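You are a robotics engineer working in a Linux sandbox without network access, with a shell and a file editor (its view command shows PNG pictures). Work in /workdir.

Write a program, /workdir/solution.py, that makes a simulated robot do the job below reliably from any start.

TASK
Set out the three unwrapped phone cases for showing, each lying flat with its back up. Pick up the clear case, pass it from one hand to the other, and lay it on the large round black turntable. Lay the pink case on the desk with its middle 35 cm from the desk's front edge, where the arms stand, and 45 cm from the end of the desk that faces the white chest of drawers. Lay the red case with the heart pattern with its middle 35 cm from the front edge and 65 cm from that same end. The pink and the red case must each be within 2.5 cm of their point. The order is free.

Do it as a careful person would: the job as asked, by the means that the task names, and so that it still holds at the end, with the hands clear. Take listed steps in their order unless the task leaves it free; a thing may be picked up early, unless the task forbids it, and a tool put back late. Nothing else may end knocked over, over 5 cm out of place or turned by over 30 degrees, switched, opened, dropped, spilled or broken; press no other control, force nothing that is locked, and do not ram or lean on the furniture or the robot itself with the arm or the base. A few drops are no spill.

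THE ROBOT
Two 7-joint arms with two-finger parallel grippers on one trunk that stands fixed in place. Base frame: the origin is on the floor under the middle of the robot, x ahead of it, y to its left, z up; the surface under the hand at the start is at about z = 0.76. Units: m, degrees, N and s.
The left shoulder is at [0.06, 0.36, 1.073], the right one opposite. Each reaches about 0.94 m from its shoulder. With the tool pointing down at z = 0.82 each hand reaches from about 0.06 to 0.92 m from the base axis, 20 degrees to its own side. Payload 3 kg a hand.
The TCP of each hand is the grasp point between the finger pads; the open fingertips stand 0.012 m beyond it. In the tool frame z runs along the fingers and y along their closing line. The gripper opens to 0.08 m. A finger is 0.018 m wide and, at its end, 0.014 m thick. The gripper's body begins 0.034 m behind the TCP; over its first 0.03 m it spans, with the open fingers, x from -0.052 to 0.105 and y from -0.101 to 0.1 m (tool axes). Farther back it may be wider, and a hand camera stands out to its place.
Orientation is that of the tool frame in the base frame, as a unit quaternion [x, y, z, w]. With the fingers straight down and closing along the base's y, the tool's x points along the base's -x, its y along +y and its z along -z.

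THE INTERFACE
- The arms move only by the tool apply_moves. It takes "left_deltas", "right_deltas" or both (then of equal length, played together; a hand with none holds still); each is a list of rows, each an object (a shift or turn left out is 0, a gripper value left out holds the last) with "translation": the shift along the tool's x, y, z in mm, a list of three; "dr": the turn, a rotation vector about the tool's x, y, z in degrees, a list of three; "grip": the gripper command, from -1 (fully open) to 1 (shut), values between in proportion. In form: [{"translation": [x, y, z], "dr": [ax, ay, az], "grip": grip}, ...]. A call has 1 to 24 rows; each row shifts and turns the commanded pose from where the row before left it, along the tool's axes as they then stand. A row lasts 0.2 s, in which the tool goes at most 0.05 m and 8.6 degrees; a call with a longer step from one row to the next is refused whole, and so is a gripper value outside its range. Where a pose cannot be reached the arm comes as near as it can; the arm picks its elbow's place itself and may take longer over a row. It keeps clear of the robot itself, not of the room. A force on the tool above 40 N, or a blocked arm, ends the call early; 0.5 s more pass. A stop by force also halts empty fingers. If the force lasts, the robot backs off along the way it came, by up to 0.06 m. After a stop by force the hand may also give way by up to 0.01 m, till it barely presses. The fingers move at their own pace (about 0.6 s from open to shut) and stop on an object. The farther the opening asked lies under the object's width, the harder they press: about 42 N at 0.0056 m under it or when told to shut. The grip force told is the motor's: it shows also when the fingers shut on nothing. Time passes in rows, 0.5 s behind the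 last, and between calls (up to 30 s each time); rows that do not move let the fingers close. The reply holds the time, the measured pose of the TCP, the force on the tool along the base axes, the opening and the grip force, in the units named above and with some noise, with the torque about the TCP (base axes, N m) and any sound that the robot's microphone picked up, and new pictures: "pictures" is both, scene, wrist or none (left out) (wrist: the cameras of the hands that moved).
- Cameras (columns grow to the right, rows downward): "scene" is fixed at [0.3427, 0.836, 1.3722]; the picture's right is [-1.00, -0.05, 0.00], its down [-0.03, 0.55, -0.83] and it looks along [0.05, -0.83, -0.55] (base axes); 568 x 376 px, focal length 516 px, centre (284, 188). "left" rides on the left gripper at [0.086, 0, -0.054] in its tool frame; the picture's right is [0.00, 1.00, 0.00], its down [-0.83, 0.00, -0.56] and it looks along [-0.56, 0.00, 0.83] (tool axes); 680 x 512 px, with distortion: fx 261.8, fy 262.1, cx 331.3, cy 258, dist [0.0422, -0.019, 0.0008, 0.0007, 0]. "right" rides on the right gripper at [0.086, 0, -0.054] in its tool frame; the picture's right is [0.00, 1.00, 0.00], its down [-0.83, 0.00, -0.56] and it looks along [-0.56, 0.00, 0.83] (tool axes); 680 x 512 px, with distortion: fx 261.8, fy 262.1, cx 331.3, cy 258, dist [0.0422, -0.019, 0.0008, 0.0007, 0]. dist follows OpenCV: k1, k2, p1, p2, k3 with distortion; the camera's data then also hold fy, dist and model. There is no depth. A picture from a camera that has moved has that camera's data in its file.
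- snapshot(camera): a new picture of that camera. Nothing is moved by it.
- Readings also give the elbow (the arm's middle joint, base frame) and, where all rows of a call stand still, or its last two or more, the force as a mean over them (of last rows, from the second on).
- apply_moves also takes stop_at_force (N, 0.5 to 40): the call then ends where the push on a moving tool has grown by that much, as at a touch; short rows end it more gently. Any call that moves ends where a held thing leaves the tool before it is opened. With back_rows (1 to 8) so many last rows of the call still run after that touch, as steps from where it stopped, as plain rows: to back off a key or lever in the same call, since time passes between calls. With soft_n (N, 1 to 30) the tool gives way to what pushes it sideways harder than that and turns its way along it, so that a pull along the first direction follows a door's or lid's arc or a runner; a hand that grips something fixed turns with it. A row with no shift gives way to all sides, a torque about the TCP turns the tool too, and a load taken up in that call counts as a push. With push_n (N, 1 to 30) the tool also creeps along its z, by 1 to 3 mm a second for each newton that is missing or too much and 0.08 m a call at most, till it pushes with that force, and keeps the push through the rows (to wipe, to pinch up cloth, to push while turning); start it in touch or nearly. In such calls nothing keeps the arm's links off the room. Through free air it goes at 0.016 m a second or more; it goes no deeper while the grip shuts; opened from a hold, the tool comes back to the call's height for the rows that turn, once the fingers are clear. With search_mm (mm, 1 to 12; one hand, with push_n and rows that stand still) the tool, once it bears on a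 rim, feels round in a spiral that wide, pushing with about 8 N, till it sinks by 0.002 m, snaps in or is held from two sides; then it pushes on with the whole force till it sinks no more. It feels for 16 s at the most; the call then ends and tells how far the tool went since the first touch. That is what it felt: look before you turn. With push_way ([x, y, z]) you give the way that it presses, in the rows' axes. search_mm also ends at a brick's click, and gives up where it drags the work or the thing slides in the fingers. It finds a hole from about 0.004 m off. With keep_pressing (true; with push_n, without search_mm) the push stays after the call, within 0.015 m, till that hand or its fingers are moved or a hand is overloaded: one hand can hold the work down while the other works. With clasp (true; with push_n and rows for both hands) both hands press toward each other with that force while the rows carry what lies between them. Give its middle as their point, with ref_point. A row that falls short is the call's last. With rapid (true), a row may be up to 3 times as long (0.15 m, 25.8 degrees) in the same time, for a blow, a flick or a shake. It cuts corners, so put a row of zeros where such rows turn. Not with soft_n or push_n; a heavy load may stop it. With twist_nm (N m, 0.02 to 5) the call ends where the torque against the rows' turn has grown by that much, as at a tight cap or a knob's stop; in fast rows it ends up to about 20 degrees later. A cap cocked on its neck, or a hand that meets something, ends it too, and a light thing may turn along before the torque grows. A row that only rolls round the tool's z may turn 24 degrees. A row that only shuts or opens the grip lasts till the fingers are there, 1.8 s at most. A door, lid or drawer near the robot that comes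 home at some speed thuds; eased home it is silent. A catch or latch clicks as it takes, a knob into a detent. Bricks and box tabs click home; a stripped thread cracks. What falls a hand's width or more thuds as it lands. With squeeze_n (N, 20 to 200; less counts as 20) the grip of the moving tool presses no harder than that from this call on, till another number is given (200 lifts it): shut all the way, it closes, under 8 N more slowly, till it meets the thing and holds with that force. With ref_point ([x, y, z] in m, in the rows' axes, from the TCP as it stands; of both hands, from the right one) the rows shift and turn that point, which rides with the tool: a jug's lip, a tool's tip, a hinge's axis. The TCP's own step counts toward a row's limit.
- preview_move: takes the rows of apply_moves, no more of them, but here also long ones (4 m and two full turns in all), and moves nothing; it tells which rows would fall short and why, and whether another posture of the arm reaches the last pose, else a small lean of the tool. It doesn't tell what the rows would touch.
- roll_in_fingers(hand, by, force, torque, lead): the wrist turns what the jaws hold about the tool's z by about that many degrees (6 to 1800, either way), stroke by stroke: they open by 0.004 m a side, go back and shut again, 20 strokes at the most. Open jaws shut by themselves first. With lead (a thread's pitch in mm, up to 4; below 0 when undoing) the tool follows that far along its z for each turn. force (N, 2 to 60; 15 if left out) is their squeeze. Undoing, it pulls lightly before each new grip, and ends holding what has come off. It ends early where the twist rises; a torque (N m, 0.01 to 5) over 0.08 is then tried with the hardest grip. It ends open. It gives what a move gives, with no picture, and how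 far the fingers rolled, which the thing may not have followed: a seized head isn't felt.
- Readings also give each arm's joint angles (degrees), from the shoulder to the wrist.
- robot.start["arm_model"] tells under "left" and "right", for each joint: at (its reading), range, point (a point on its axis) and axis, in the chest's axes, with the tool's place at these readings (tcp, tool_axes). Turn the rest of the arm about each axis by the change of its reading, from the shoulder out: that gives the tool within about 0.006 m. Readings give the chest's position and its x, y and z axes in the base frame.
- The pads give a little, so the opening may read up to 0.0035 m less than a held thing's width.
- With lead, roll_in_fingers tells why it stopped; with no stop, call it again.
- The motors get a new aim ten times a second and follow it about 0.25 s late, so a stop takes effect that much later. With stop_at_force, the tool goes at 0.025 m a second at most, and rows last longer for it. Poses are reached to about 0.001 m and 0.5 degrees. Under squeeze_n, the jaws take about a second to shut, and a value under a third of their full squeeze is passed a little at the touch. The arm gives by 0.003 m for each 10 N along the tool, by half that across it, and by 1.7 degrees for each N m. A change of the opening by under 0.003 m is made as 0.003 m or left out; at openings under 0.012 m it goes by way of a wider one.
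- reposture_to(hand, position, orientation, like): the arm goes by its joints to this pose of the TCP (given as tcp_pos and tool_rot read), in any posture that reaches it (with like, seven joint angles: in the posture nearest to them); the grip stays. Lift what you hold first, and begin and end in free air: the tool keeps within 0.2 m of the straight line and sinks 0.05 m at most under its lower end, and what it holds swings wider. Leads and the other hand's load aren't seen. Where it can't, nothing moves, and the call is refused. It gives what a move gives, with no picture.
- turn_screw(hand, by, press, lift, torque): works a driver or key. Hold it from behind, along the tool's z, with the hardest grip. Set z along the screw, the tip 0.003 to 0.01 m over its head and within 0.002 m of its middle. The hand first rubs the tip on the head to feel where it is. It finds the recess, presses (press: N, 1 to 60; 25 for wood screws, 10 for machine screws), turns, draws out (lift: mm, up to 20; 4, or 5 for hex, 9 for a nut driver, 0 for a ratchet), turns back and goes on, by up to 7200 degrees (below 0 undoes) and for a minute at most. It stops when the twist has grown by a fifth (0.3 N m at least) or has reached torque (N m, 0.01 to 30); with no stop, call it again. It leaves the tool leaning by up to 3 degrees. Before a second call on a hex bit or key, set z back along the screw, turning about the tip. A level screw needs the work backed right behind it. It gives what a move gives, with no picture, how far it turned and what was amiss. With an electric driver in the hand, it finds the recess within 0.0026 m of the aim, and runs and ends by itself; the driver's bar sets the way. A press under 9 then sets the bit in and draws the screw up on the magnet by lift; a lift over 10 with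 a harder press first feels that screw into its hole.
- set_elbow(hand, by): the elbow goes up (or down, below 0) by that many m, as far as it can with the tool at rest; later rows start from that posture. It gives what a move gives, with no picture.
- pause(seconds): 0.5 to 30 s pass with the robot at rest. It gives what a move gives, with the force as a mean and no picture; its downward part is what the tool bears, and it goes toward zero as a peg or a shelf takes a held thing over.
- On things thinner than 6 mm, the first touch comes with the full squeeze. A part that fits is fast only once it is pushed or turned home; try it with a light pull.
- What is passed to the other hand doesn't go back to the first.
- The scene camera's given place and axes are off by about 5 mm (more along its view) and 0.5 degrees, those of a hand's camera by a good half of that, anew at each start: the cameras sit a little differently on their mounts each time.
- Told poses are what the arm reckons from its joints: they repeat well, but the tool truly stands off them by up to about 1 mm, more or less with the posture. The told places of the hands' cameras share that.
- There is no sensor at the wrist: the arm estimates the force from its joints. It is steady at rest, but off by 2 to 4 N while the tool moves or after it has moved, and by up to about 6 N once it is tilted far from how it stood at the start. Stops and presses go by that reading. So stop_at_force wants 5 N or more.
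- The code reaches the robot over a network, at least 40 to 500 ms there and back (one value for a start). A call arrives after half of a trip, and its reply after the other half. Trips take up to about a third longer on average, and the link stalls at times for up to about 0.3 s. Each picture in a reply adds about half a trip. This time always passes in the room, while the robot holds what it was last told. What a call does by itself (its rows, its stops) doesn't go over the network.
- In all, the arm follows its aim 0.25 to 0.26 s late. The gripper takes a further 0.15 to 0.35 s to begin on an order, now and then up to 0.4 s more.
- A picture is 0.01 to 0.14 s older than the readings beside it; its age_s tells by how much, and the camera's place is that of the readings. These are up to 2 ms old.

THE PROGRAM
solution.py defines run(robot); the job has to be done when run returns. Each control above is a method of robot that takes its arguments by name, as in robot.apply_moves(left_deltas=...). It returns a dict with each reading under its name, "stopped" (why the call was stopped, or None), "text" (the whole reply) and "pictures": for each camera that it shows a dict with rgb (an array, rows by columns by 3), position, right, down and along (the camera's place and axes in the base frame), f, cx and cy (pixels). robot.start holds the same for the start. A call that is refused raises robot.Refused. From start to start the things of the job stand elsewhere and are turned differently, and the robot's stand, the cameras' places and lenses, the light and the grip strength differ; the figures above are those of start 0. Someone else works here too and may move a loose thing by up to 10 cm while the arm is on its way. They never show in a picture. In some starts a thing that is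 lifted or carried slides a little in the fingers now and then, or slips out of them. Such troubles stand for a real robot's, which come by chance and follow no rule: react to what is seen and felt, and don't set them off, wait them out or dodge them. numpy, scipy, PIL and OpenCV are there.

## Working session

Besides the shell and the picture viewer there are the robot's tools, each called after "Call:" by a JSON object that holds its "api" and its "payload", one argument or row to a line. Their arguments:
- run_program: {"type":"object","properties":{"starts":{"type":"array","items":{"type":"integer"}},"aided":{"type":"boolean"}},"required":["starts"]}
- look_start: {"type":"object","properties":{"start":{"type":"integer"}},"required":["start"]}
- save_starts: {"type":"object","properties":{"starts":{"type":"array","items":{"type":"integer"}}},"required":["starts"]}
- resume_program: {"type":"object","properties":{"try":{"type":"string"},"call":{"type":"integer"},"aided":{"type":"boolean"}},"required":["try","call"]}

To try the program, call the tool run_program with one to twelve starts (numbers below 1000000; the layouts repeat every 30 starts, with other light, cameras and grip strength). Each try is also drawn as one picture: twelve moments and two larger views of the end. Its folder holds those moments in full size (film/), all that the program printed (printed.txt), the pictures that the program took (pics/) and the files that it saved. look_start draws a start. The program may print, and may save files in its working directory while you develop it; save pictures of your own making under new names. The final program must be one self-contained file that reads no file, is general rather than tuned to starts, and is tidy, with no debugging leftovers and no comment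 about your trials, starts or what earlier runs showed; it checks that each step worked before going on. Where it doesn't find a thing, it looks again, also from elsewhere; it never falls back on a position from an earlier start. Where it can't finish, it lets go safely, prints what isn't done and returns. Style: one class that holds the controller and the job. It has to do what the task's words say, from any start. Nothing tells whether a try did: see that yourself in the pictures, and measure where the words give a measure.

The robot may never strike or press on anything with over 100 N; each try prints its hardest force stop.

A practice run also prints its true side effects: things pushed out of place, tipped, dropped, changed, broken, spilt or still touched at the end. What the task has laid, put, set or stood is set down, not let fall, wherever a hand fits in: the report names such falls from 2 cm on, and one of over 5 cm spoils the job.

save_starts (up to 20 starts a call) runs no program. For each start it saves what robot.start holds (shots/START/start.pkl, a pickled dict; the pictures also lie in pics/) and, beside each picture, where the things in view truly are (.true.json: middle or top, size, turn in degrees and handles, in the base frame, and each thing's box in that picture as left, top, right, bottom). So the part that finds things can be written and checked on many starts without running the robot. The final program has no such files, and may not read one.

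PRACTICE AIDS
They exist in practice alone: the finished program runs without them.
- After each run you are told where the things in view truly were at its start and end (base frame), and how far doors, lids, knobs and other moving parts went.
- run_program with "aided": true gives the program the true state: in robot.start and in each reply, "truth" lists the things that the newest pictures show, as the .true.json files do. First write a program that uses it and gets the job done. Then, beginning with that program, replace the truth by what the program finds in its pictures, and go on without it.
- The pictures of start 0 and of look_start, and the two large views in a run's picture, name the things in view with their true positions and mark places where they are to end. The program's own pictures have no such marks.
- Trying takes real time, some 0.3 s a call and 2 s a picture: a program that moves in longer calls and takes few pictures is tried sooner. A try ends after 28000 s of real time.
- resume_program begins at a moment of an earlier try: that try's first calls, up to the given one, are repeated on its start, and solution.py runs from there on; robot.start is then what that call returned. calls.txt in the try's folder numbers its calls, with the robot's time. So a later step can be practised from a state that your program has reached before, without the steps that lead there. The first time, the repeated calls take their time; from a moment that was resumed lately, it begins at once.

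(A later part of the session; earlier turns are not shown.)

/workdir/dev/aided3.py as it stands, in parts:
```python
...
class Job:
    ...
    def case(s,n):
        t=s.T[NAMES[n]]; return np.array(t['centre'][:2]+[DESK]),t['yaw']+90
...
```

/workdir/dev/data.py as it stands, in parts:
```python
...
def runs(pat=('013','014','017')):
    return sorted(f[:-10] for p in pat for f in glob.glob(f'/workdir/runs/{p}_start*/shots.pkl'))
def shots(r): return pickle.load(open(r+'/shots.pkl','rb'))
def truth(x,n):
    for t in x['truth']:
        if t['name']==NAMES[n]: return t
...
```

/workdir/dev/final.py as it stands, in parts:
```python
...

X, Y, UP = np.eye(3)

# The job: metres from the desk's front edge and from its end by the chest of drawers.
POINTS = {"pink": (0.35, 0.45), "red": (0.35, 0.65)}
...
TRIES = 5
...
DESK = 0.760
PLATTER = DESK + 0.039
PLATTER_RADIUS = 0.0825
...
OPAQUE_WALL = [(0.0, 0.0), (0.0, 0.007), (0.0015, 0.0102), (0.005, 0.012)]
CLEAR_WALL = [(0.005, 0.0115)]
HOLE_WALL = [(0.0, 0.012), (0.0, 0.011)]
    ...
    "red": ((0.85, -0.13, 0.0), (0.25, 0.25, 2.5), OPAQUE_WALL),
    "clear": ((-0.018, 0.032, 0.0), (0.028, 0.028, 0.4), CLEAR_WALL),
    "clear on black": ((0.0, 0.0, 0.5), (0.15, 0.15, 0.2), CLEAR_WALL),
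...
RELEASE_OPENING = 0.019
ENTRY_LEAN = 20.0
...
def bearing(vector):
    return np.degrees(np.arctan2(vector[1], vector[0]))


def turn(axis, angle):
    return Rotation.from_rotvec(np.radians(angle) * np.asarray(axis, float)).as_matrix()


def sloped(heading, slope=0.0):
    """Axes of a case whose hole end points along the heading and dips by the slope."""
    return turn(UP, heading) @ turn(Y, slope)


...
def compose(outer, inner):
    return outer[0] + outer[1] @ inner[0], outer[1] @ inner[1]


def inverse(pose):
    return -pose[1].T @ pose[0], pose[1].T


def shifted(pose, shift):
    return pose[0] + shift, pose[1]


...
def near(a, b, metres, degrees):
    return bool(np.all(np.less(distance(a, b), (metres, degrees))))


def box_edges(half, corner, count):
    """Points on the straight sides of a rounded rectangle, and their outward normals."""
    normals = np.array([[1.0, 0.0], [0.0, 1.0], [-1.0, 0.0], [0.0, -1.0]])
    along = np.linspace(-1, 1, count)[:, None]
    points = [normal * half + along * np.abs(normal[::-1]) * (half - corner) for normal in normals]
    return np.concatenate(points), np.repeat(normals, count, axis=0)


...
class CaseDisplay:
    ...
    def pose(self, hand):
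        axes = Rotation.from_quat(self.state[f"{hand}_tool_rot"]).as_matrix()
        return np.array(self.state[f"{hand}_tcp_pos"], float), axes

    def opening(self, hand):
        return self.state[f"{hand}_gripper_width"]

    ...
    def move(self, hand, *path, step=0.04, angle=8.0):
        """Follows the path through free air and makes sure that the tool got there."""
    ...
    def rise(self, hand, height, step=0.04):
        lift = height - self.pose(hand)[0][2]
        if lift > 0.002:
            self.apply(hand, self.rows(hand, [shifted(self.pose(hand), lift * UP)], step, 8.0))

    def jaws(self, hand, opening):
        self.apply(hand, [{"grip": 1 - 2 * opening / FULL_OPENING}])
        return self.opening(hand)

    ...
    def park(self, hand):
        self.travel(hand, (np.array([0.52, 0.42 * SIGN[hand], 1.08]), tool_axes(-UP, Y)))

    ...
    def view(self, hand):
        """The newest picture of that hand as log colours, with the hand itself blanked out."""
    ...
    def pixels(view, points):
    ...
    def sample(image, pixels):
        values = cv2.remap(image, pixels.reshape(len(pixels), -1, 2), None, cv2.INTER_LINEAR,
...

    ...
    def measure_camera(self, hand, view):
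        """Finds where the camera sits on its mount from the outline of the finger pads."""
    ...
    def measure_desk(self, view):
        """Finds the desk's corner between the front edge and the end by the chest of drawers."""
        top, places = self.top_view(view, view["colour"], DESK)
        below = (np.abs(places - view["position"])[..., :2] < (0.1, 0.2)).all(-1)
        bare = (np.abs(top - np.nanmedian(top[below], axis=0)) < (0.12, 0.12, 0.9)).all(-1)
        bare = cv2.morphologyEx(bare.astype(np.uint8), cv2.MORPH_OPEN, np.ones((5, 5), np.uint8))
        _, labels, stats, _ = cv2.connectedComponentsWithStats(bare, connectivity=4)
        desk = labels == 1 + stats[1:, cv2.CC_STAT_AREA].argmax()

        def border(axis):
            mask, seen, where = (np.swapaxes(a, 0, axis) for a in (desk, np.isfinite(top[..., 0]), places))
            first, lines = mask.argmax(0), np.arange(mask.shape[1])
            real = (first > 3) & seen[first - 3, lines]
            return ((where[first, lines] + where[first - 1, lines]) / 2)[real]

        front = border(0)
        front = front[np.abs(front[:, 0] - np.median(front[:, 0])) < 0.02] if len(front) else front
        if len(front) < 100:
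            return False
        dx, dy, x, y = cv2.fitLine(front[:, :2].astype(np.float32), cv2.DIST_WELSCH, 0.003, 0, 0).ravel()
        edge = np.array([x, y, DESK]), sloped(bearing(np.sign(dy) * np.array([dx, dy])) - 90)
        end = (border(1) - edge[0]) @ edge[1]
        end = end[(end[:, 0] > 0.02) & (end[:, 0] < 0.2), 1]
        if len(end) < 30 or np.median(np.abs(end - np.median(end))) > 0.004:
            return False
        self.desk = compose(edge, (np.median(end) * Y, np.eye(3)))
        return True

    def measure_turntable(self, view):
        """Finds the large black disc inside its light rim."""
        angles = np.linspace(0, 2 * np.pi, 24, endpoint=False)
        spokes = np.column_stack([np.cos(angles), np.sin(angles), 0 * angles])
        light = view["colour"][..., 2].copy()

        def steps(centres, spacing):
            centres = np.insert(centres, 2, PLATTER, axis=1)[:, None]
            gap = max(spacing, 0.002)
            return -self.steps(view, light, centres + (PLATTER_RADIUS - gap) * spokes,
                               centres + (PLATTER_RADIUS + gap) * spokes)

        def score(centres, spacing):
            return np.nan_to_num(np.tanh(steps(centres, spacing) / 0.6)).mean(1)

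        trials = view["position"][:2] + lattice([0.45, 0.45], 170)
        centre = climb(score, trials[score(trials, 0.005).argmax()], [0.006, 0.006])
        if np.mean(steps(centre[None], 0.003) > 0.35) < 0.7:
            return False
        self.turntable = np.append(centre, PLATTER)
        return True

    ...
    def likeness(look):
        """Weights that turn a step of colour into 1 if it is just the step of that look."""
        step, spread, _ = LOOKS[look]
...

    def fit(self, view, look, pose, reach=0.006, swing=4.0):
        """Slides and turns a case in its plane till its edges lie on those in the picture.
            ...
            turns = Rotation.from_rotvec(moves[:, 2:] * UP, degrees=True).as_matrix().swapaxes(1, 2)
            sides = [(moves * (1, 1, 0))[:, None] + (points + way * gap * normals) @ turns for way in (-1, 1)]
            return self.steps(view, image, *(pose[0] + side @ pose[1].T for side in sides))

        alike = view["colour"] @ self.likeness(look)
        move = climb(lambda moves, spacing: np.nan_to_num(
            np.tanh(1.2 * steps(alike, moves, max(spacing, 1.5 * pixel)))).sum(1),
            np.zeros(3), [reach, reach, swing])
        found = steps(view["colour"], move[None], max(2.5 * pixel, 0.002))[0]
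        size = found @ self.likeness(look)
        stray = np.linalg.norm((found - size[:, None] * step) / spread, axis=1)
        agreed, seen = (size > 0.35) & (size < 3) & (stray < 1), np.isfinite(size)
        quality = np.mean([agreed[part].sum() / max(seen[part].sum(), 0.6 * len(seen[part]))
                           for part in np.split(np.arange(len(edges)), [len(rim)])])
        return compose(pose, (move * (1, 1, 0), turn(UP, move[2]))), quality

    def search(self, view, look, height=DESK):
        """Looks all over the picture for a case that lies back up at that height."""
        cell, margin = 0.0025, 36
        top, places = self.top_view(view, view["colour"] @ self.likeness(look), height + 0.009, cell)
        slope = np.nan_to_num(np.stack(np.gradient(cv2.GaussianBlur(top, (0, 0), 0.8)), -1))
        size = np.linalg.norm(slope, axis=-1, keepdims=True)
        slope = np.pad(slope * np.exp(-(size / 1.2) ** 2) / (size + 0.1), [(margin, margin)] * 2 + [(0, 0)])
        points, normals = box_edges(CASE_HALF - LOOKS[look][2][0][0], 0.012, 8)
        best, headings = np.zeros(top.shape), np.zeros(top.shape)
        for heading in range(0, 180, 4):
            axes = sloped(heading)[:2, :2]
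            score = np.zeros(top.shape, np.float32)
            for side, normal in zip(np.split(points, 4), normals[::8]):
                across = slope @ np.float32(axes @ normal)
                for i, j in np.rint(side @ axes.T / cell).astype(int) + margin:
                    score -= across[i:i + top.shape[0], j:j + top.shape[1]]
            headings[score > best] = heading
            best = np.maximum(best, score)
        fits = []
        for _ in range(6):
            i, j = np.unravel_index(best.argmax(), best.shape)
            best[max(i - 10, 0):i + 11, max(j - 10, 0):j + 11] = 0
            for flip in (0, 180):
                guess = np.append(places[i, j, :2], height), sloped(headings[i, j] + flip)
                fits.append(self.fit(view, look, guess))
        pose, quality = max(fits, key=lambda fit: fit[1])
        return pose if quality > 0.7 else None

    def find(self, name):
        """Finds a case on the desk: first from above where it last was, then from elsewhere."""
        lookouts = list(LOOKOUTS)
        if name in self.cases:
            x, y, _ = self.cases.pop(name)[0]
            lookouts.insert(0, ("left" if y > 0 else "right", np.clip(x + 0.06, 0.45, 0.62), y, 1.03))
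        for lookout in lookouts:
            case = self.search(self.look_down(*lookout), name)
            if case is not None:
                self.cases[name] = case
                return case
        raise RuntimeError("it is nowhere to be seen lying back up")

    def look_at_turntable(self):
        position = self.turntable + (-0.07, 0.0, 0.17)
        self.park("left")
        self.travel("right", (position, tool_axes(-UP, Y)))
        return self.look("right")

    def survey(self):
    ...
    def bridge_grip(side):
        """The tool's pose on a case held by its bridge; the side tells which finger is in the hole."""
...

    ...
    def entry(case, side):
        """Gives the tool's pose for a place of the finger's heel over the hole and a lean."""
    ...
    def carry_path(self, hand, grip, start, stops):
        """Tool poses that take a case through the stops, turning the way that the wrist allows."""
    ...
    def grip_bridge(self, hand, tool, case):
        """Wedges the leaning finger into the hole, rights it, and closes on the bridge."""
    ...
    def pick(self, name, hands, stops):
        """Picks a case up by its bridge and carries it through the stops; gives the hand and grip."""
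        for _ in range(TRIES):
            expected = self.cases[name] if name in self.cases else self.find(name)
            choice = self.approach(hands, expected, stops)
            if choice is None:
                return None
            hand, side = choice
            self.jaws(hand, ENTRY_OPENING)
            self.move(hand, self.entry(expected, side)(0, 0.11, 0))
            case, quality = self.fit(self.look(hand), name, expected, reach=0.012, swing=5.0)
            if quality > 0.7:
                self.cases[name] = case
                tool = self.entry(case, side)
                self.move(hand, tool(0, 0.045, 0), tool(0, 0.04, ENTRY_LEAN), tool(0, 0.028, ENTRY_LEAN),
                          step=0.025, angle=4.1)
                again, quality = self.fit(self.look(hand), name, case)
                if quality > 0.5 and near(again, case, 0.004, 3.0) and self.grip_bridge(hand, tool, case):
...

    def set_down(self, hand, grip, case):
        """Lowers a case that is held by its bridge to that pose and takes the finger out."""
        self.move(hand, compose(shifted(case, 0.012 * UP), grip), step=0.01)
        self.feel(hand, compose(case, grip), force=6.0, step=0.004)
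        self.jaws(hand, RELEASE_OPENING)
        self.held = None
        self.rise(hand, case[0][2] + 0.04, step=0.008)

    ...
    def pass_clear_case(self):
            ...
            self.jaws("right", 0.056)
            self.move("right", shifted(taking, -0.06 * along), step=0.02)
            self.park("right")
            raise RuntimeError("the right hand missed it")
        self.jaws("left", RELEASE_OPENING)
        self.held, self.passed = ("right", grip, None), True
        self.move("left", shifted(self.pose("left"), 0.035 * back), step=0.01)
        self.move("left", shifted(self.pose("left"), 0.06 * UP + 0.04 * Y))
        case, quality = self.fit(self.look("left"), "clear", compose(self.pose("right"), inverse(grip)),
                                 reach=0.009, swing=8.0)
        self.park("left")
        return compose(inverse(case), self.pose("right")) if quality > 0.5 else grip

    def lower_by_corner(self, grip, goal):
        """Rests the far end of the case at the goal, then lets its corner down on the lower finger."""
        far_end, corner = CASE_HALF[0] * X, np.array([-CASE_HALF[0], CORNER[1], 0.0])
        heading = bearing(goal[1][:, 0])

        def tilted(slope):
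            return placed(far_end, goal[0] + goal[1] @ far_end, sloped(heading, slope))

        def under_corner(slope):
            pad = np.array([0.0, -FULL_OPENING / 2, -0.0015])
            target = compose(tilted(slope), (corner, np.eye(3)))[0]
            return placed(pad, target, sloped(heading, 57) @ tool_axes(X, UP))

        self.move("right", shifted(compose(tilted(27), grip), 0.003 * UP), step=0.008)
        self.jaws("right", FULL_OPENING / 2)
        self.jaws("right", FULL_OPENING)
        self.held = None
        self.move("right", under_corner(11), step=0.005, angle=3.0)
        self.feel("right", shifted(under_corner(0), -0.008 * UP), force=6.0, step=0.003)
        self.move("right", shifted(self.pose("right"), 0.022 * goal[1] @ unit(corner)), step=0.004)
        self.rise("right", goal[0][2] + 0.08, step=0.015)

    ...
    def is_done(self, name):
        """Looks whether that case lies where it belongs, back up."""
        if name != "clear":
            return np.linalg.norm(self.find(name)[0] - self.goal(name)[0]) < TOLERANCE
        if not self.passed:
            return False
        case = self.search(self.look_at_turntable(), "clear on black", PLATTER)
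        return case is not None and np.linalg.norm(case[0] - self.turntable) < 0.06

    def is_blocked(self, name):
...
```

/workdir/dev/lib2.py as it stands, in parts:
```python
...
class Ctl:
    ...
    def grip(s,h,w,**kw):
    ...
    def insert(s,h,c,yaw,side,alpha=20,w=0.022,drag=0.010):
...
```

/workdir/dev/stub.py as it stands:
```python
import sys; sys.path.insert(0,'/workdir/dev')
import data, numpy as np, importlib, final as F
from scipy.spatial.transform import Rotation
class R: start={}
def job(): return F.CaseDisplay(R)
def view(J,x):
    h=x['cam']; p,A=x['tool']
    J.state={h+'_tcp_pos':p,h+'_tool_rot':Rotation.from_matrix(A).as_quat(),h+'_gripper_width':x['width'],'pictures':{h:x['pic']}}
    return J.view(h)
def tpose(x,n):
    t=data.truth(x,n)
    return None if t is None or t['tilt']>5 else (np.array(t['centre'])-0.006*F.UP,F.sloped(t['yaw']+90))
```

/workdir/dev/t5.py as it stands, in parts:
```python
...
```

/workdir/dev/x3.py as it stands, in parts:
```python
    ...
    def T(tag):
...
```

View /workdir/dev/o.png

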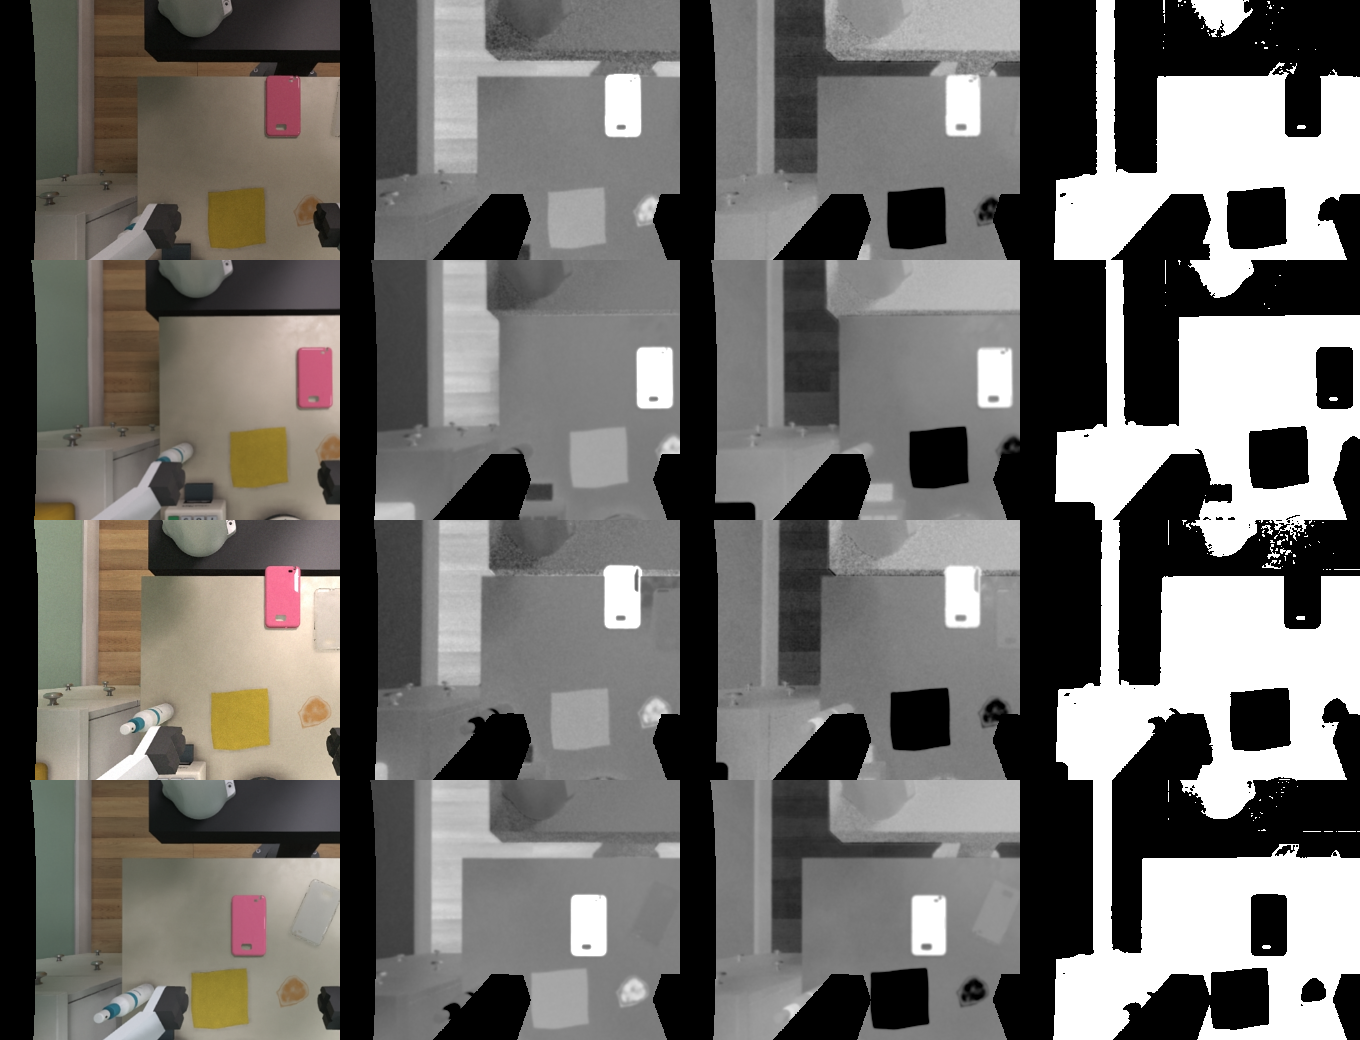

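```bash
cd /workdir/dev; python3 - <<'E'
s=open('final.py').read()
a=s.index('        _, labels, stats, _ = cv2.connectedComponentsWithStats(bare')
b=s.index('    def measure_turntable')
s=s[:a]+'''
        def border(region, axis):
            """Where the largest bare patch of the region begins along that axis of the map."""
            _, labels, stats, _ = cv2.connectedComponentsWithStats(bare * region, connectivity=4)
            patch = labels == np.argmax(stats[:, cv2.CC_STAT_AREA] * (np.arange(len(stats)) > 0))
            patch, seen, where = (np.swapaxes(a, 0, axis) for a in (patch, np.isfinite(top[..., 0]), places))
            first, lines = patch.argmax(0), np.arange(patch.shape[1])
            return ((where[first, lines] + where[first - 1, lines]) / 2)[(first > 3) & seen[first - 3, lines]]

        front = border(True, 0)
        front = front[np.abs(front[:, 0] - np.median(front[:, 0])) < 0.02] if len(front) else front
        if len(front) < 100:
            return False
        dx, dy, x, y = cv2.fitLine(front[:, :2].astype(np.float32), cv2.DIST_WELSCH, 0.003, 0, 0).ravel()
        edge = np.array([x, y, DESK]), sloped(bearing(np.sign(dy) * np.array([dx, dy])) - 90)
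        strip = np.abs((places - edge[0]) @ edge[1][:, 0] - 0.1) < 0.08
        end = (border(strip, 1) - edge[0]) @ edge[1][:, 1]
        if len(end) < 30 or np.median(np.abs(end - np.median(end))) > 0.004:
            return False
        self.desk = compose(edge, (np.median(end) * Y, np.eye(3)))
        return True

'''+s[b:]
s=s.replace("(0.12, 0.12, 0.9)","(0.12, 0.12, 0.8)")
open('final.py','w').write(s)
E
python3 t5.py | sed -n 6,9p
cat > t7.py <<'E'
from stub import *
import pickle,time
from collections import defaultdict
np.set_printoptions(suppress=True,linewidth=200,precision=2)
D=defaultdict(list); rng=np.random.default_rng(0)
for r in data.runs():
    S=data.shots(r); J=job()
    for x in S[:2]: J.measure_camera(x['cam'],view(J,x))
    for i,x in enumerate(S):
        tag=x['tag'].split()[0]
        if tag not in('survey','hover','near','laid','passed'): continue
        v=view(J,x)
        for n in ('pink','red','clear'):
            if tag=='passed':
                if n!='clear': continue
                t=data.truth(x,n); T=(np.array(t['centre']),F.sloped(t['yaw']+90,t['tilt'])); T=F.shifted(T,-0.006*T[1][:,2])
            elif tag!='survey' and not x['tag'].endswith(n): continue
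            else: T=tpose(x,n)
            if T is None: continue
            look=n if T[0][2]<0.78 or tag=='passed' else 'clear on black'
            if tag=='survey' and look!=n: continue
            if tag=='survey' or look!=n:
                p=J.search(v,look,T[0][2])
                if p is None: print('none',r[-11:],i,x['tag'],n,T[0]); continue
                q=J.fit(v,look,p,0.001,0.5)[1]
            else: p,q=J.fit(v,look,F.compose(T,(np.r_[rng.uniform(-.003,.003,2),0],F.turn(F.UP,rng.uniform(-2,2)))))
            e=F.compose(F.inverse(T),p); eh=(e[0][:2]+e[1][:2,:2]@F.HOLE-F.HOLE)*1000
            side=np.sign(((v['position']-T[0])@T[1])[1])
            D[tag,look].append([eh[0],eh[1]*side,F.bearing(e[1][:,0]),q])
for k in sorted(D):
    A=np.array(D[k]); print(k,len(A),'min',A.min(0),'p10',np.percentile(A,10,axis=0),'med',np.median(A,0),'max',A.max(0))
E
time python3 t7.py
```

```text
[-3.99 -4.89 -5.13 -4.89 -0.24]
[-0.81  0.56 -1.46  0.55  0.  ]
[4.74 4.8  5.13 4.8  0.56]
[0 0 0 0 0]
none /013_start1 19 survey pink [ 0.59 -0.05  0.76]
none /013_start2 10 laid clear clear [ 0.76 -0.2   0.8 ]
none /013_start2 19 survey pink [ 0.54 -0.05  0.76]
none /013_start2 20 survey pink [ 0.54 -0.05  0.76]
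none 014_start10 19 survey pink [ 0.54 -0.05  0.76]
none 014_start10 20 survey pink [ 0.54 -0.05  0.76]
none 014_start11 22 survey pink [ 0.59 -0.05  0.76]
none 014_start11 22 survey clear [0.7  0.16 0.76]
none 014_start11 23 survey clear [0.7  0.16 0.76]
none /014_start4 22 survey pink [ 0.54 -0.05  0.76]
none /014_start4 22 survey clear [0.54 0.15 0.76]
none /014_start4 23 survey pink [ 0.54 -0.05  0.76]
none /014_start4 23 survey clear [0.54 0.15 0.76]
none /014_start5 10 laid clear clear [ 0.76 -0.19  0.8 ]
none /014_start5 28 survey pink [ 0.54 -0.05  0.76]
none /014_start5 29 survey pink [ 0.54 -0.05  0.76]
none /014_start6 22 survey pink [0.54 0.   0.76]
none /014_start6 23 survey pink [0.54 0.   0.76]
none /014_start7 21 survey pink [ 0.59 -0.05  0.76]
none /014_start8 20 survey pink [ 0.54 -0.05  0.76]
none /014_start9 19 survey pink [ 0.59 -0.05  0.76]
none 017_start11 10 laid clear clear [ 0.81 -0.19  0.8 ]
none 017_start11 21 survey pink [ 0.59 -0.05  0.76]
none 017_start13 10 laid clear clear [ 0.76 -0.2   0.8 ]
none 017_start13 21 survey pink [ 0.54 -0.05  0.76]
none 017_start14 24 survey pink [ 0.59 -0.05  0.76]
none 017_start15 10 laid clear clear [ 0.81 -0.15  0.8 ]
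none 017_start15 19 survey pink [ 0.59 -0.    0.76]
none 017_start15 20 survey pink [ 0.59 -0.    0.76]
none 017_start17 10 laid clear clear [ 0.76 -0.15  0.8 ]
none 017_start17 19 survey pink [0.54 0.   0.76]
none 017_start17 20 survey pink [0.54 0.   0.76]
none 017_start18 27 survey pink [ 0.59 -0.05  0.76]
none 017_start19 19 survey pink [ 0.59 -0.1   0.76]
none 017_start20 12 laid clear clear [ 0.81 -0.25  0.8 ]
none 017_start20 22 survey red [0.59 0.1  0.76]
none 017_start21 19 survey pink [ 0.59 -0.05  0.76]
none 017_start22 19 survey pink [ 0.54 -0.05  0.76]
none 017_start22 20 survey pink [ 0.54 -0.05  0.76]
('hover', 'clear') 26 min [-0.53 -0.68 -1.11  0.68] p10 [-0.36 -0.23 -0.16  0.82] med [0.2  0.39 0.14 0.93] max [1.15 1.83 0.82 0.99]
('hover', 'pink') 27 min [-0.63 -0.81 -0.71  0.86] p10 [-0.36 -0.53 -0.42  0.9 ] med [ 0.36  0.17 -0.14  0.99] max [1.35 1.43 0.73 1.  ]
('hover', 'red') 29 min [-1.16 -1.09 -1.13  0.37] p10 [-0.8  -0.9  -0.56  0.93] med [ 0.12 -0.15  0.34  0.97] max [1.47 1.73 0.74 0.98]
('laid', 'clear') 1 min [ 9.69  2.61 -1.35  0.03] p10 [ 9.69  2.61 -1.35  0.03] med [ 9.69  2.61 -1.35  0.03] max [ 9.69  2.61 -1.35  0.03]
('laid', 'clear on black') 12 min [-1.32 -2.38 -0.    0.8 ] p10 [-0.72 -1.15  0.22  0.81] med [0.01 0.24 0.56 0.87] max [1.78 0.99 1.09 0.92]
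('laid', 'pink') 22 min [-0.84 -1.07 -0.7   0.72] p10 [-0.33 -0.53 -0.62  0.77] med [ 0.47  0.11 -0.01  0.81] max [2.33 2.16 0.53 0.99]
('laid', 'red') 22 min [-14.28 -17.61  -8.18   0.  ] p10 [-0.62 -1.79 -1.18  0.63] med [0.18 0.17 0.22 0.97] max [1.49 3.35 0.9  0.98]
('near', 'clear') 25 min [-2.28 -0.76 -2.01  0.25] p10 [-1.18 -0.25 -0.78  0.33] med [-0.2   1.13  0.07  0.53] max [0.51 2.79 2.98 0.77]
('near', 'pink') 27 min [-6.79 -1.6  -0.84  0.17] p10 [-0.38 -1.14 -0.63  0.85] med [ 0.2  -0.21 -0.05  0.89] max [1.06 1.28 0.66 1.  ]
('near', 'red') 29 min [-1.53 -3.8  -1.41  0.07] p10 [-0.65 -1.22 -0.45  0.73] med [-0.02 -0.4   0.14  0.83] max [0.76 2.13 0.91 0.98]
('passed', 'clear') 22 min [-7.65 -3.02 -0.18  0.02] p10 [-2.34 -1.28 -0.11  0.19] med [ 0.26 -0.25  1.1   0.64] max [4.64 2.81 2.1  0.75]
('survey', 'clear') 44 min [-4.02 -2.14 -1.1   0.86] p10 [-1.66 -0.92 -0.42  0.92] med [0.26 0.91 0.17 0.97] max [4.48 7.11 2.03 1.  ]
('survey', 'pink') 61 min [-2.14 -3.08 -2.14  0.78] p10 [-1.74 -2.04 -0.7   0.86] med [0.14 0.32 0.13 0.99] max [4.73 6.39 0.97 1.  ]
('survey', 'red') 87 min [-105.79  -14.73   -1.95    0.72] p10 [-2.5  -1.91 -1.42  0.89] med [-0.05  0.93 -0.38  0.99] max [  3.87  14.17 178.15   1.  ]
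real	1m29.574s
user	1m25.034s
sys	0m3.035s
```

```bash
cd /workdir/dev; cat > t8.py <<'E'
from stub import *
import cv2
from PIL import Image
np.set_printoptions(suppress=True,linewidth=220,precision=3)
from collections import defaultdict
# mean colour profile across each edge of the clear case
P=defaultdict(list)
d=np.arange(-10,4.1,1)/1000
for r in data.runs():
    S=data.shots(r); J=job()
    for x in S[:2]: J.measure_camera(x['cam'],view(J,x))
    for x in S:
        if x['tag'] not in('hover clear','near clear','laid clear','passed'): continue
        t=data.truth(x,'clear'); T=(np.array(t['centre']),F.sloped(t['yaw']+90,t['tilt'])); T=F.shifted(T,-0.006*T[1][:,2])
        if x['tag']=='laid clear' and (T[0][2]<0.79 or t['tilt']>3): continue
        v=view(J,x); side=np.sign(((v['position']-T[0])@T[1])[1])
        pts,n=F.box_edges(F.CASE_HALF,0.016,12)
        Q=pts[:,None]+n[:,None]*d[:,None]; Q=np.insert(Q,2,0.012,axis=2)
        c=J.sample(v['colour'],J.pixels(v,T[0]+Q@T[1].T)).reshape(4,12,-1,3)
        c=np.nanmedian(c-c[:,:,:1],axis=1)
        if x['tag']!='laid clear' and side<0: c=c[[0,3,2,1]]
        P[x['tag']].append(c)
print(d*1000)
for k in P:
    M=np.nanmedian(P[k],0); print(k)
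    for i,nm in enumerate(['+s','near','-s','far']):
        if k=='laid clear': print(' ',nm,M[i,:,2].round(2), M[i,7,:2])
        else: print(' ',nm,(M[i]@J.likeness('clear')).round(1),M[i,-4])
E
python3 t8.py 2>/dev/null
```

```text
[-10.  -9.  -8.  -7.  -6.  -5.  -4.  -3.  -2.  -1.   0.   1.   2.   3.   4.]
hover clear
  +s [ 0.   0.  -0.  -0.1 -0.3 -0.6 -0.8 -0.9 -1.1 -1.1 -1.  -1.  -1.1 -1.1 -1. ] [ 0.012 -0.036 -0.003]
  near [ 0.   0.   0.  -0.  -0.2 -0.5 -0.7 -0.8 -0.8 -0.9 -1.  -1.  -0.9 -0.9 -0.9] [ 0.017 -0.031 -0.015]
  -s [ 0.  -0.  -0.1 -0.3 -0.6 -0.8 -0.9 -0.9 -0.8 -0.8 -0.8 -0.8 -0.8 -0.8 -0.8] [ 0.015 -0.026  0.116]
  far [ 0.  -0.1 -0.2 -0.4 -0.7 -0.9 -1.  -1.1 -1.  -1.  -1.  -1.  -1.  -1.  -1. ] [ 0.018 -0.033  0.083]
near clear
  +s [ 0.  -0.  -0.  -0.1 -0.4 -1.  -1.2 -1.2 -1.4 -1.4 -1.5 -1.5 -1.5 -1.5 -1.4] [ 0.017 -0.054 -0.043]
  near [ 0.   0.  -0.  -0.  -0.1 -0.7 -1.1 -1.2 -1.2 -1.1 -1.2 -1.3 -1.3 -1.2 -1.3] [ 0.019 -0.046 -0.141]
  -s [ 0.  -0.  -0.5 -0.6 -0.8 -1.1 -0.8 -1.3 -1.3 -1.8 -1.8 -1.8 -1.9 -2.  -1.9] [-0.001 -0.077 -0.085]
  far [ 0.  -0.1 -0.4 -0.8 -1.1 -1.1 -1.1 -1.2 -1.3 -1.2 -1.3 -1.3 -1.3 -1.3 -1.3] [ 0.018 -0.043 -0.014]
passed
  +s [ 0.  -0.  -0.  -0.  -0.2 -0.5 -0.8 -0.6 -0.4 -0.5 -0.6 -1.  -0.5 -0.4 -0.4] [ 0.013 -0.033 -0.119]
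  near [ 0.   0.  -0.  -0.1 -0.4 -0.8 -1.2 -1.1 -1.  -0.9 -1.  -1.2 -1.2 -1.3 -1.3] [ 0.01  -0.044 -0.178]
  -s [ 0.   0.1  0.2  0.1 -0.3 -0.5 -0.6 -0.7 -0.5 -0.4 -0.4 -0.4 -0.4 -0.4 -0.4] [-0.013 -0.025 -0.226]
  far [ 0.  -0.  -0.1 -0.2 -0.4 -0.4 -0.6 -0.8 -1.1 -1.2 -1.3 -1.3 -1.3 -1.3 -1.2] [ 0.018 -0.043 -0.037]
laid clear
  +s [ 0.    0.   -0.   -0.   -0.   -0.02 -0.04 -0.06 -0.12 -0.05  0.11  0.27  0.33  0.36  0.37] [-0.008 -0.039]
  near [ 0.    0.   -0.   -0.02 -0.11 -0.25 -0.39 -0.42 -0.38 -0.28 -0.09  0.01 -0.03 -0.33 -0.61] [-0.008 -0.016]
  -s [ 0.    0.    0.   -0.01 -0.09 -0.28 -0.45 -0.46 -0.34 -0.14  0.   -0.01 -0.12 -0.3  -0.2 ] [-0.02  -0.027]
  far [ 0.    0.03  0.05  0.06  0.03 -0.02 -0.16 -0.28 -0.45 -0.57 -0.64 -0.64 -0.65 -0.63 -0.62] [-0.019 -0.027]
```

```bash
cd /workdir/dev; python3 - <<'E'
s=open('final.py').read()
s=s.replace("CLEAR_WALL = [(0.005, 0.0115)]","CLEAR_WALL = [(0.0057, 0.011)]")
s=s.replace("(0.028, 0.028, 0.4), CLEAR_WALL","(0.035, 0.035, 0.8), CLEAR_WALL")
s=s.replace("max(2.5 * pixel, 0.002))[0]","max(2.5 * pixel, 0.0025))[0]").replace("(size < 3)","(size < 4)")
s=s.replace("""        quality = np.mean([agreed[part].sum() / max(seen[part].sum(), 0.6 * len(seen[part]))
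                           for part in np.split(np.arange(len(edges)), [len(rim)])])
""","""        quality = min(agreed[part].sum() / max(seen[part].sum(), 0.6 * len(part))
                      for part in np.split(np.arange(len(edges)), [len(rim)]))
""")
s=s.replace('''    def search(self, view, look, height=DESK):
        """Looks all over the picture for a case that lies back up at that height."""
        cell, margin = 0.0025, 36
''','''    def search(self, view, look, around=DESK * UP, radius=np.inf):
        """Looks for a case that lies back up, level with a point and within the radius of it."""
        cell, margin, height = 0.0025, 36, around[2]
''')
s=s.replace('''        fits = []
        for _ in range(6):''','''        best[np.linalg.norm(places - around, axis=-1) > radius] = -1
        fits = []
        for _ in range(6):''')
s=s.replace("max(j - 10, 0):j + 11] = 0","max(j - 10, 0):j + 11] = -1")
s=s.replace("return pose if quality > 0.7 else None","return pose if quality > 0.62 else None")
s=s.replace('''        case = self.search(self.look_at_turntable(), "clear on black", PLATTER)
        return case is not None and np.linalg.norm(case[0] - self.turntable) < 0.06
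''','''        return self.search(self.look_at_turntable(), "clear on black", self.turntable, 0.06) is not None
''')
open('final.py','w').write(s)
s=open('t7.py').read()
s=s.replace("p=J.search(v,look,T[0][2])","p=J.search(v,look) if look==n else J.search(v,look,np.array(data.truth(x,'tt')['top']),0.06)")
s=s.replace("if p is None: print(","if p is None and tag=='survey' and i>1: continue\n                if p is None: print(")
s=s.replace("            side=np.sign","            if (tag!='survey' and q<0.6 and tag!='passed') or np.abs(eh).max()>12: print(r[-11:],i,x['tag'],n,round(q,2),eh)\n            side=np.sign")
open('t7.py','w').write(s)
E
time python3 t7.py
```

```text
/013_start1 4 near clear clear 0.58 [0.35 0.36]
none /013_start1 10 laid clear clear [ 0.81 -0.2   0.8 ]
none /013_start2 10 laid clear clear [ 0.76 -0.2   0.8 ]
014_start10 4 near clear clear 0.45 [ 0.96 -1.28]
014_start11 4 near clear clear 0.54 [ 0.56 -2.05]
014_start11 7 near clear clear 0.25 [0.8  0.31]
014_start11 13 laid clear clear 0.0 [10.1   3.02]
014_start11 19 near red red 0.35 [-0.63  0.12]
/014_start4 16 near red red 0.0 [-1.53 -0.93]
/014_start4 18 hover red red 0.17 [-0.75 -0.9 ]
/014_start4 19 near red red 0.17 [ 0.69 -3.8 ]
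/014_start4 21 laid red red 0.0 [-14.28 -17.61]
none /014_start5 10 laid clear clear [ 0.76 -0.19  0.8 ]
/014_start6 4 near clear clear 0.52 [1.02 0.33]
none /014_start6 10 laid clear clear [ 0.76 -0.15  0.8 ]
/014_start7 4 near clear clear 0.56 [-0.22  0.75]
none /014_start7 10 laid clear clear [ 0.81 -0.2   0.8 ]
/014_start7 12 near pink pink 0.0 [-6.79  1.6 ]
none /014_start8 10 laid clear clear [ 0.76 -0.2   0.8 ]
017_start11 4 near clear clear 0.0 [ 0.1  -0.08]
none 017_start11 10 laid clear clear [ 0.81 -0.19  0.8 ]
none 017_start12 10 laid clear clear [ 0.76 -0.25  0.8 ]
017_start12 18 laid red red 0.45 [ 0.98 -3.35]
017_start13 4 near clear clear 0.56 [0.63 2.59]
none 017_start13 10 laid clear clear [ 0.76 -0.2   0.8 ]
017_start14 4 near clear clear 0.56 [0.79 0.66]
none 017_start14 10 laid clear clear [ 0.81 -0.2   0.8 ]
017_start15 4 near clear clear 0.0 [0.83 0.02]
none 017_start15 10 laid clear clear [ 0.81 -0.15  0.8 ]
none 017_start16 10 laid clear clear [ 0.76 -0.3   0.8 ]
017_start16 18 laid red red 0.2 [-0.82 -0.87]
017_start17 4 near clear clear 0.5 [0.01 0.71]
none 017_start17 10 laid clear clear [ 0.76 -0.15  0.8 ]
017_start18 4 near clear clear 0.56 [-0.74  2.  ]
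017_start18 6 near clear clear 0.38 [0.71 2.36]
none 017_start18 12 laid clear clear [ 0.81 -0.2   0.8 ]
none 017_start19 10 laid clear clear [ 0.81 -0.25  0.8 ]
017_start20 6 near clear clear 0.42 [-0.05  1.5 ]
none 017_start20 12 laid clear clear [ 0.81 -0.25  0.8 ]
017_start21 4 near clear clear 0.52 [0.71 0.98]
017_start22 4 near clear clear 0.52 [-0.8   0.97]
('hover', 'clear') 26 min [-0.57 -0.68 -0.34  0.65] p10 [-0.4  -0.4  -0.18  0.81] med [0.16 0.31 0.13 0.94] max [1.01 1.68 0.66 1.  ]
('hover', 'pink') 27 min [-0.63 -0.81 -0.71  0.75] p10 [-0.36 -0.53 -0.42  0.8 ] med [ 0.36  0.17 -0.14  0.98] max [1.35 1.43 0.73 1.  ]
('hover', 'red') 29 min [-1.16 -1.09 -1.13  0.17] p10 [-0.8  -0.9  -0.56  0.9 ] med [ 0.12 -0.15  0.34  0.96] max [1.47 1.73 0.74 1.  ]
('laid', 'clear') 1 min [10.1   3.02 -2.33  0.  ] p10 [10.1   3.02 -2.33  0.  ] med [10.1   3.02 -2.33  0.  ] max [10.1   3.02 -2.33  0.  ]
('laid', 'clear on black') 3 min [-1.28 -0.1   0.42  0.6 ] p10 [-1.27  0.09  0.42  0.61] med [-1.24  0.84  0.43  0.62] max [-1.05  1.03  1.13  0.65]
('laid', 'pink') 22 min [-0.84 -1.07 -0.7   0.65] p10 [-0.33 -0.53 -0.62  0.65] med [ 0.47  0.11 -0.01  0.7 ] max [2.33 2.16 0.53 0.98]
('laid', 'red') 22 min [-14.28 -17.61  -8.18   0.  ] p10 [-0.62 -1.79 -1.18  0.47] med [0.18 0.17 0.22 0.96] max [1.49 3.35 0.9  0.98]
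('near', 'clear') 25 min [-2.86 -0.36 -1.1   0.  ] p10 [-0.57  0.04 -0.7   0.3 ] med [0.35 0.84 0.21 0.56] max [1.31 3.05 1.26 0.78]
('near', 'pink') 27 min [-6.79 -1.6  -0.84  0.  ] p10 [-0.38 -1.14 -0.63  0.78] med [ 0.2  -0.21 -0.05  0.83] max [1.06 1.28 0.66 1.  ]
('near', 'red') 29 min [-1.53 -3.8  -1.41  0.  ] p10 [-0.65 -1.22 -0.45  0.57] med [-0.02 -0.4   0.14  0.83] max [0.76 2.13 0.91 0.96]
('passed', 'clear') 22 min [-9.33 -4.62 -0.52  0.  ] p10 [-2.98 -1.57 -0.35  0.01] med [0.13 0.2  0.63 0.4 ] max [2.72 1.91 5.15 0.58]
('survey', 'clear') 44 min [-3.44 -2.02 -1.13  0.69] p10 [-1.5  -1.05 -0.5   0.85] med [0.09 0.85 0.12 0.98] max [4.12 6.91 1.8  1.  ]
('survey', 'pink') 58 min [-2.14 -3.08 -2.14  0.67] p10 [-1.74 -2.06 -0.7   0.83] med [0.15 0.37 0.13 1.  ] max [4.73 6.39 0.97 1.  ]
('survey', 'red') 83 min [-3.79 -8.64 -1.95  0.73] p10 [-2.3  -1.81 -1.42  0.93] med [-0.03  0.93 -0.43  0.98] max [ 4.23 10.22  3.33  1.  ]
real	1m26.006s
user	1m22.639s
sys	0m3.215s
```

```bash
cd /workdir/dev; python3 - <<'E'
s=open('final.py').read()
s=s.replace("""        quality = min(agreed[part].sum() / max(seen[part].sum(), 0.6 * len(part))
                      for part in np.split(np.arange(len(edges)), [len(rim)]))
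""","""        shares = [agreed[part].sum() / max(seen[part].sum(), 0.7 * len(part))
                  for part in np.split(np.arange(len(edges)), [len(rim)])]
        quality = 0.4 * shares[0] + 0.6 * shares[1]
""")
s=s.replace("return pose if quality > 0.62 else None","return pose if quality > 0.66 else None")
a=s.index("            self.move(hand, self.entry(expected, side)(0, 0.11, 0))")
b=s.index("    def set_down")
s=s[:a]+'''            self.move(hand, self.entry(expected, side)(0.015 * attempt, 0.11 + 0.01 * attempt, 0))
            case = self.search(self.look(hand), name, expected[0], 0.12)
            if case is None:
                self.find(name)
                continue
            self.cases[name] = case
            if not near(case, expected, 0.02, 10.0):
                continue
            tool = self.entry(case, side)
            self.move(hand, tool(0, 0.05, 0), tool(0, 0.04, ENTRY_LEAN), tool(0, 0.028, ENTRY_LEAN),
                      step=0.025, angle=4.1)
            again, quality = self.fit(self.look(hand), name, case)
            unmoved = quality > 0.35 and near(again, case, 0.005, 4.0)
            if (unmoved or confirmed) and self.grip_bridge(hand, tool, case):
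                return self.carry(hand, self.bridge_grip(side), stops)
            self.jaws(hand, RELEASE_OPENING)
            self.rise(hand, DESK + 0.05, step=0.008)
            confirmed = near(self.find(name), case, 0.006, 3.0)
        raise RuntimeError("it could not be picked up")

    def carry(self, hand, grip, stops):
        """Lifts the case just gripped and takes it through the stops; gives the hand and the grip."""
        origin = compose(self.pose(hand), inverse(grip))
        lifted = shifted(origin, 0.03 * UP)
        self.held = hand, grip, origin
        self.move(hand, compose(lifted, grip), step=0.01)
        self.move(hand, *self.carry_path(hand, grip, lifted, stops), step=0.03)
        if self.opening(hand) < 0.0124:
            raise RuntimeError("it slipped from the fingers")
        return hand, grip

'''+s[b:]
s=s.replace('''        for _ in range(TRIES):
            expected =''','''        confirmed = False
        for attempt in range(TRIES):
            expected =''')
a=s.index('        case, quality = self.fit(self.look("left"), "clear"')
b=s.index("    def lower_by_corner")
s=s[:a]+'''        self.park("left")
        return grip

'''+s[b:]
open('final.py','w').write(s)
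E
cat > t9.py <<'E'
from stub import *
import sys
from collections import defaultdict
np.set_printoptions(suppress=True,linewidth=200,precision=2)
class J2(F.CaseDisplay):
    def fit(s,*a,**k):
        r=super().fit(*a,**k); s.fits.append(r); return r
D=defaultdict(list)
for r in data.runs()[int(sys.argv[1])::2]:
    S=data.shots(r); J=J2(R)
    for x in S[:2]: J.measure_camera(x['cam'],view(J,x))
    for i,x in enumerate(S):
        tag=x['tag'].split()[0]
        if tag not in('survey','hover') and x['tag']!='laid clear': continue
        v=view(J,x)
        for n in ('pink','red','clear'):
            if tag!='survey' and not x['tag'].endswith(n): continue
            T=tpose(x,n); J.fits=[]
            if tag=='survey': J.search(v,n)
            elif T is None: continue
            elif tag=='hover': J.search(v,n,T[0],0.12)
            elif T[0][2]>0.79: J.search(v,'clear on black',np.array(data.truth(x,'tt')['top']),0.06)
            else: continue
            good=max([q for p,q in J.fits if T is not None and F.near(p,T,0.015,5)],default=0)
            flip=max([q for p,q in J.fits if T is not None and F.near(p,T,0.015,200) and not F.near(p,T,0.015,5)],default=0)
            bad=max([q for p,q in J.fits if T is None or not F.near(p,T,0.015,200)],default=0)
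            if tag=='survey' and i>1: good=np.nan
            D[tag,n].append([good,flip,bad])
for k in sorted(D):
    A=np.array(D[k]); print(k,len(A),'good',np.sort(A[:,0])[:4],'flip',np.sort(A[:,1])[-2:],'bad',np.sort(A[:,2])[-3:])
E
(python3 t9.py 0 > a.txt & python3 t9.py 1 > b.txt; wait); cat a.txt b.txt
```

```text
('hover', 'clear') 11 good [0.95 0.96 0.96 0.97] flip [0.39 0.41] bad [0.35 0.35 0.38]
('hover', 'pink') 12 good [0.96 0.97 0.99 0.99] flip [0.4 0.4] bad [0.36 0.36 0.43]
('hover', 'red') 14 good [0.35 0.88 0.97 0.97] flip [0.69 0.71] bad [0.4  0.4  0.43]
('laid', 'clear') 10 good [0.   0.   0.35 0.36] flip [0.25 0.32] bad [0.53 0.53 0.53]
('survey', 'clear') 44 good [0.9  0.94 0.96 0.96] flip [0.4 0.4] bad [0.51 0.53 0.55]
('survey', 'pink') 44 good [0.91 0.98 0.99 0.99] flip [0.4 0.4] bad [0.42 0.43 0.43]
('survey', 'red') 44 good [0.86 0.9  0.98 0.98] flip [0.73 0.75] bad [0.44 0.45 0.49]
('hover', 'clear') 15 good [0.72 0.78 0.92 0.93] flip [0.44 0.54] bad [0.36 0.36 0.36]
('hover', 'pink') 15 good [0.85 0.85 0.88 0.88] flip [0.4 0.4] bad [0.38 0.41 0.41]
('hover', 'red') 15 good [0.89 0.97 0.97 0.97] flip [0.64 0.67] bad [0.44 0.44 0.46]
('laid', 'clear') 9 good [0.   0.   0.37 0.81] flip [0.26 0.27] bad [0.47 0.55 0.56]
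('survey', 'clear') 44 good [0.88 0.9  0.92 0.93] flip [0.4 0.4] bad [0.49 0.52 0.55]
('survey', 'pink') 44 good [0.93 0.98 0.98 0.99] flip [0.4 0.4] bad [0.42 0.43 0.44]
('survey', 'red') 44 good [0.85 0.86 0.9  0.9 ] flip [0.73 0.73] bad [0.52 0.53 0.72]
```

```bash
cd /workdir/dev; python3 - <<'E'
s=open('final.py').read()
s=s.replace('''    def find(self, name):''','''    def search_turntable(self, view):
        """Looks for the clear case as a grey patch on the black disc, leaving out thin gleams."""
        light = cv2.morphologyEx(cv2.GaussianBlur(view["light"], (0, 0), 1.0), cv2.MORPH_OPEN, np.ones((7, 7)))
        disc = np.full_like(light, np.nan)
        outline = self.pixels(view, self.turntable + (PLATTER_RADIUS - 0.002) * SPOKES)
        cv2.fillConvexPoly(disc, outline.astype(np.int32), 0.0)
        colour = cv2.merge([disc, disc, disc + light])
        return self.search(dict(view, colour=colour), "clear on black", self.turntable, 0.06)

    def find(self, name):''')
s=s.replace('''        angles = np.linspace(0, 2 * np.pi, 24, endpoint=False)
        spokes = np.column_stack([np.cos(angles), np.sin(angles), 0 * angles])
''','').replace("* spokes","* SPOKES")
s=s.replace("X, Y, UP = np.eye(3)\n","X, Y, UP = np.eye(3)\nSPOKES = np.array([(np.cos(a), np.sin(a), 0.0) for a in np.radians(np.arange(0, 360, 15))])\n")
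s=s.replace('self.search(self.look_at_turntable(), "clear on black", self.turntable, 0.06) is not None','self.search_turntable(self.look_at_turntable()) is not None')
open('final.py','w').write(s)
E
cat > t10.py <<'E'
from stub import *
import sys
np.set_printoptions(suppress=True,linewidth=200,precision=2)
class J2(F.CaseDisplay):
    def fit(s,*a,**k):
        r=super().fit(*a,**k); s.fits.append(r); return r
out=[]
for r in data.runs():
    S=data.shots(r); J=J2(R)
    for x in S[:2]: J.measure_camera(x['cam'],view(J,x))
    for i,x in enumerate(S):
        if x['tag']!='laid clear': continue
        v=view(J,x); J.fits=[]; J.measure_turntable(v); T=tpose(x,'clear')
        J.search_turntable(v)
        good=max([q for p,q in J.fits if T is not None and F.near(p,T,0.008,5)],default=0)
        bad=max([q for p,q in J.fits if T is None or not F.near(p,T,0.008,5)],default=0)
        out.append(f"{good:.2f}/{bad:.2f}"+('' if T is not None and T[0][2]>0.79 else '(off)'))
print(' '.join(out))
E
python3 t10.py
```

```text
0.42/0.44 0.33/0.37 0.43/0.40 0.00/0.00(off) 0.00/0.00(off) 0.90/0.24 0.42/0.39 0.48/0.43 0.93/0.50 0.85/0.51 0.87/0.29 0.67/0.47 0.88/0.44 0.83/0.38 0.87/0.27 0.86/0.46 0.00/0.38 0.83/0.40 0.82/0.45 0.38/0.40 0.91/0.48 0.00/0.00(off)
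```

```bash
cd /workdir/dev; cat > t11.py <<'E'
from stub import *
import cv2
from PIL import Image
ims=[]
for k in (0,1,6,7,16,19,8,9):
    r=data.runs()[k]; S=data.shots(r); J=job()
    for x in S[:2]: J.measure_camera(x['cam'],view(J,x))
    x=[x for x in S if x['tag']=='laid clear'][0]; v=view(J,x); J.measure_turntable(v)
    u,w=J.pixels(v,J.turntable).astype(int)
    ims.append(cv2.resize(np.clip(x['pic']['rgb'][w-90:w+90,u-100:u+100]*1.5,0,255).astype(np.uint8),None,fx=1.7,fy=1.7))
    T=tpose(x,'clear'); p=J.pixels(v,T[0]+np.array([[0,0,0.012],[0.052,-0.0055,0.012],[0,0.06,0]])@T[1].T)
    print(J.sample(v['colour'],p)[:,2].round(2),end=' ')
Image.fromarray(np.vstack([np.hstack(ims[:4]),np.hstack(ims[4:])])).save('o.png')
E
python3 t11.py
```

```text
[4.51 3.92 3.84] [4.41 3.84 3.71] [4.78 4.22 4.12] [4.66 4.08 3.96] [4.74 4.18 4.06] [4.78 4.2  4.11] [4.66 4.11 3.98] [4.48 3.94 3.79] 
```

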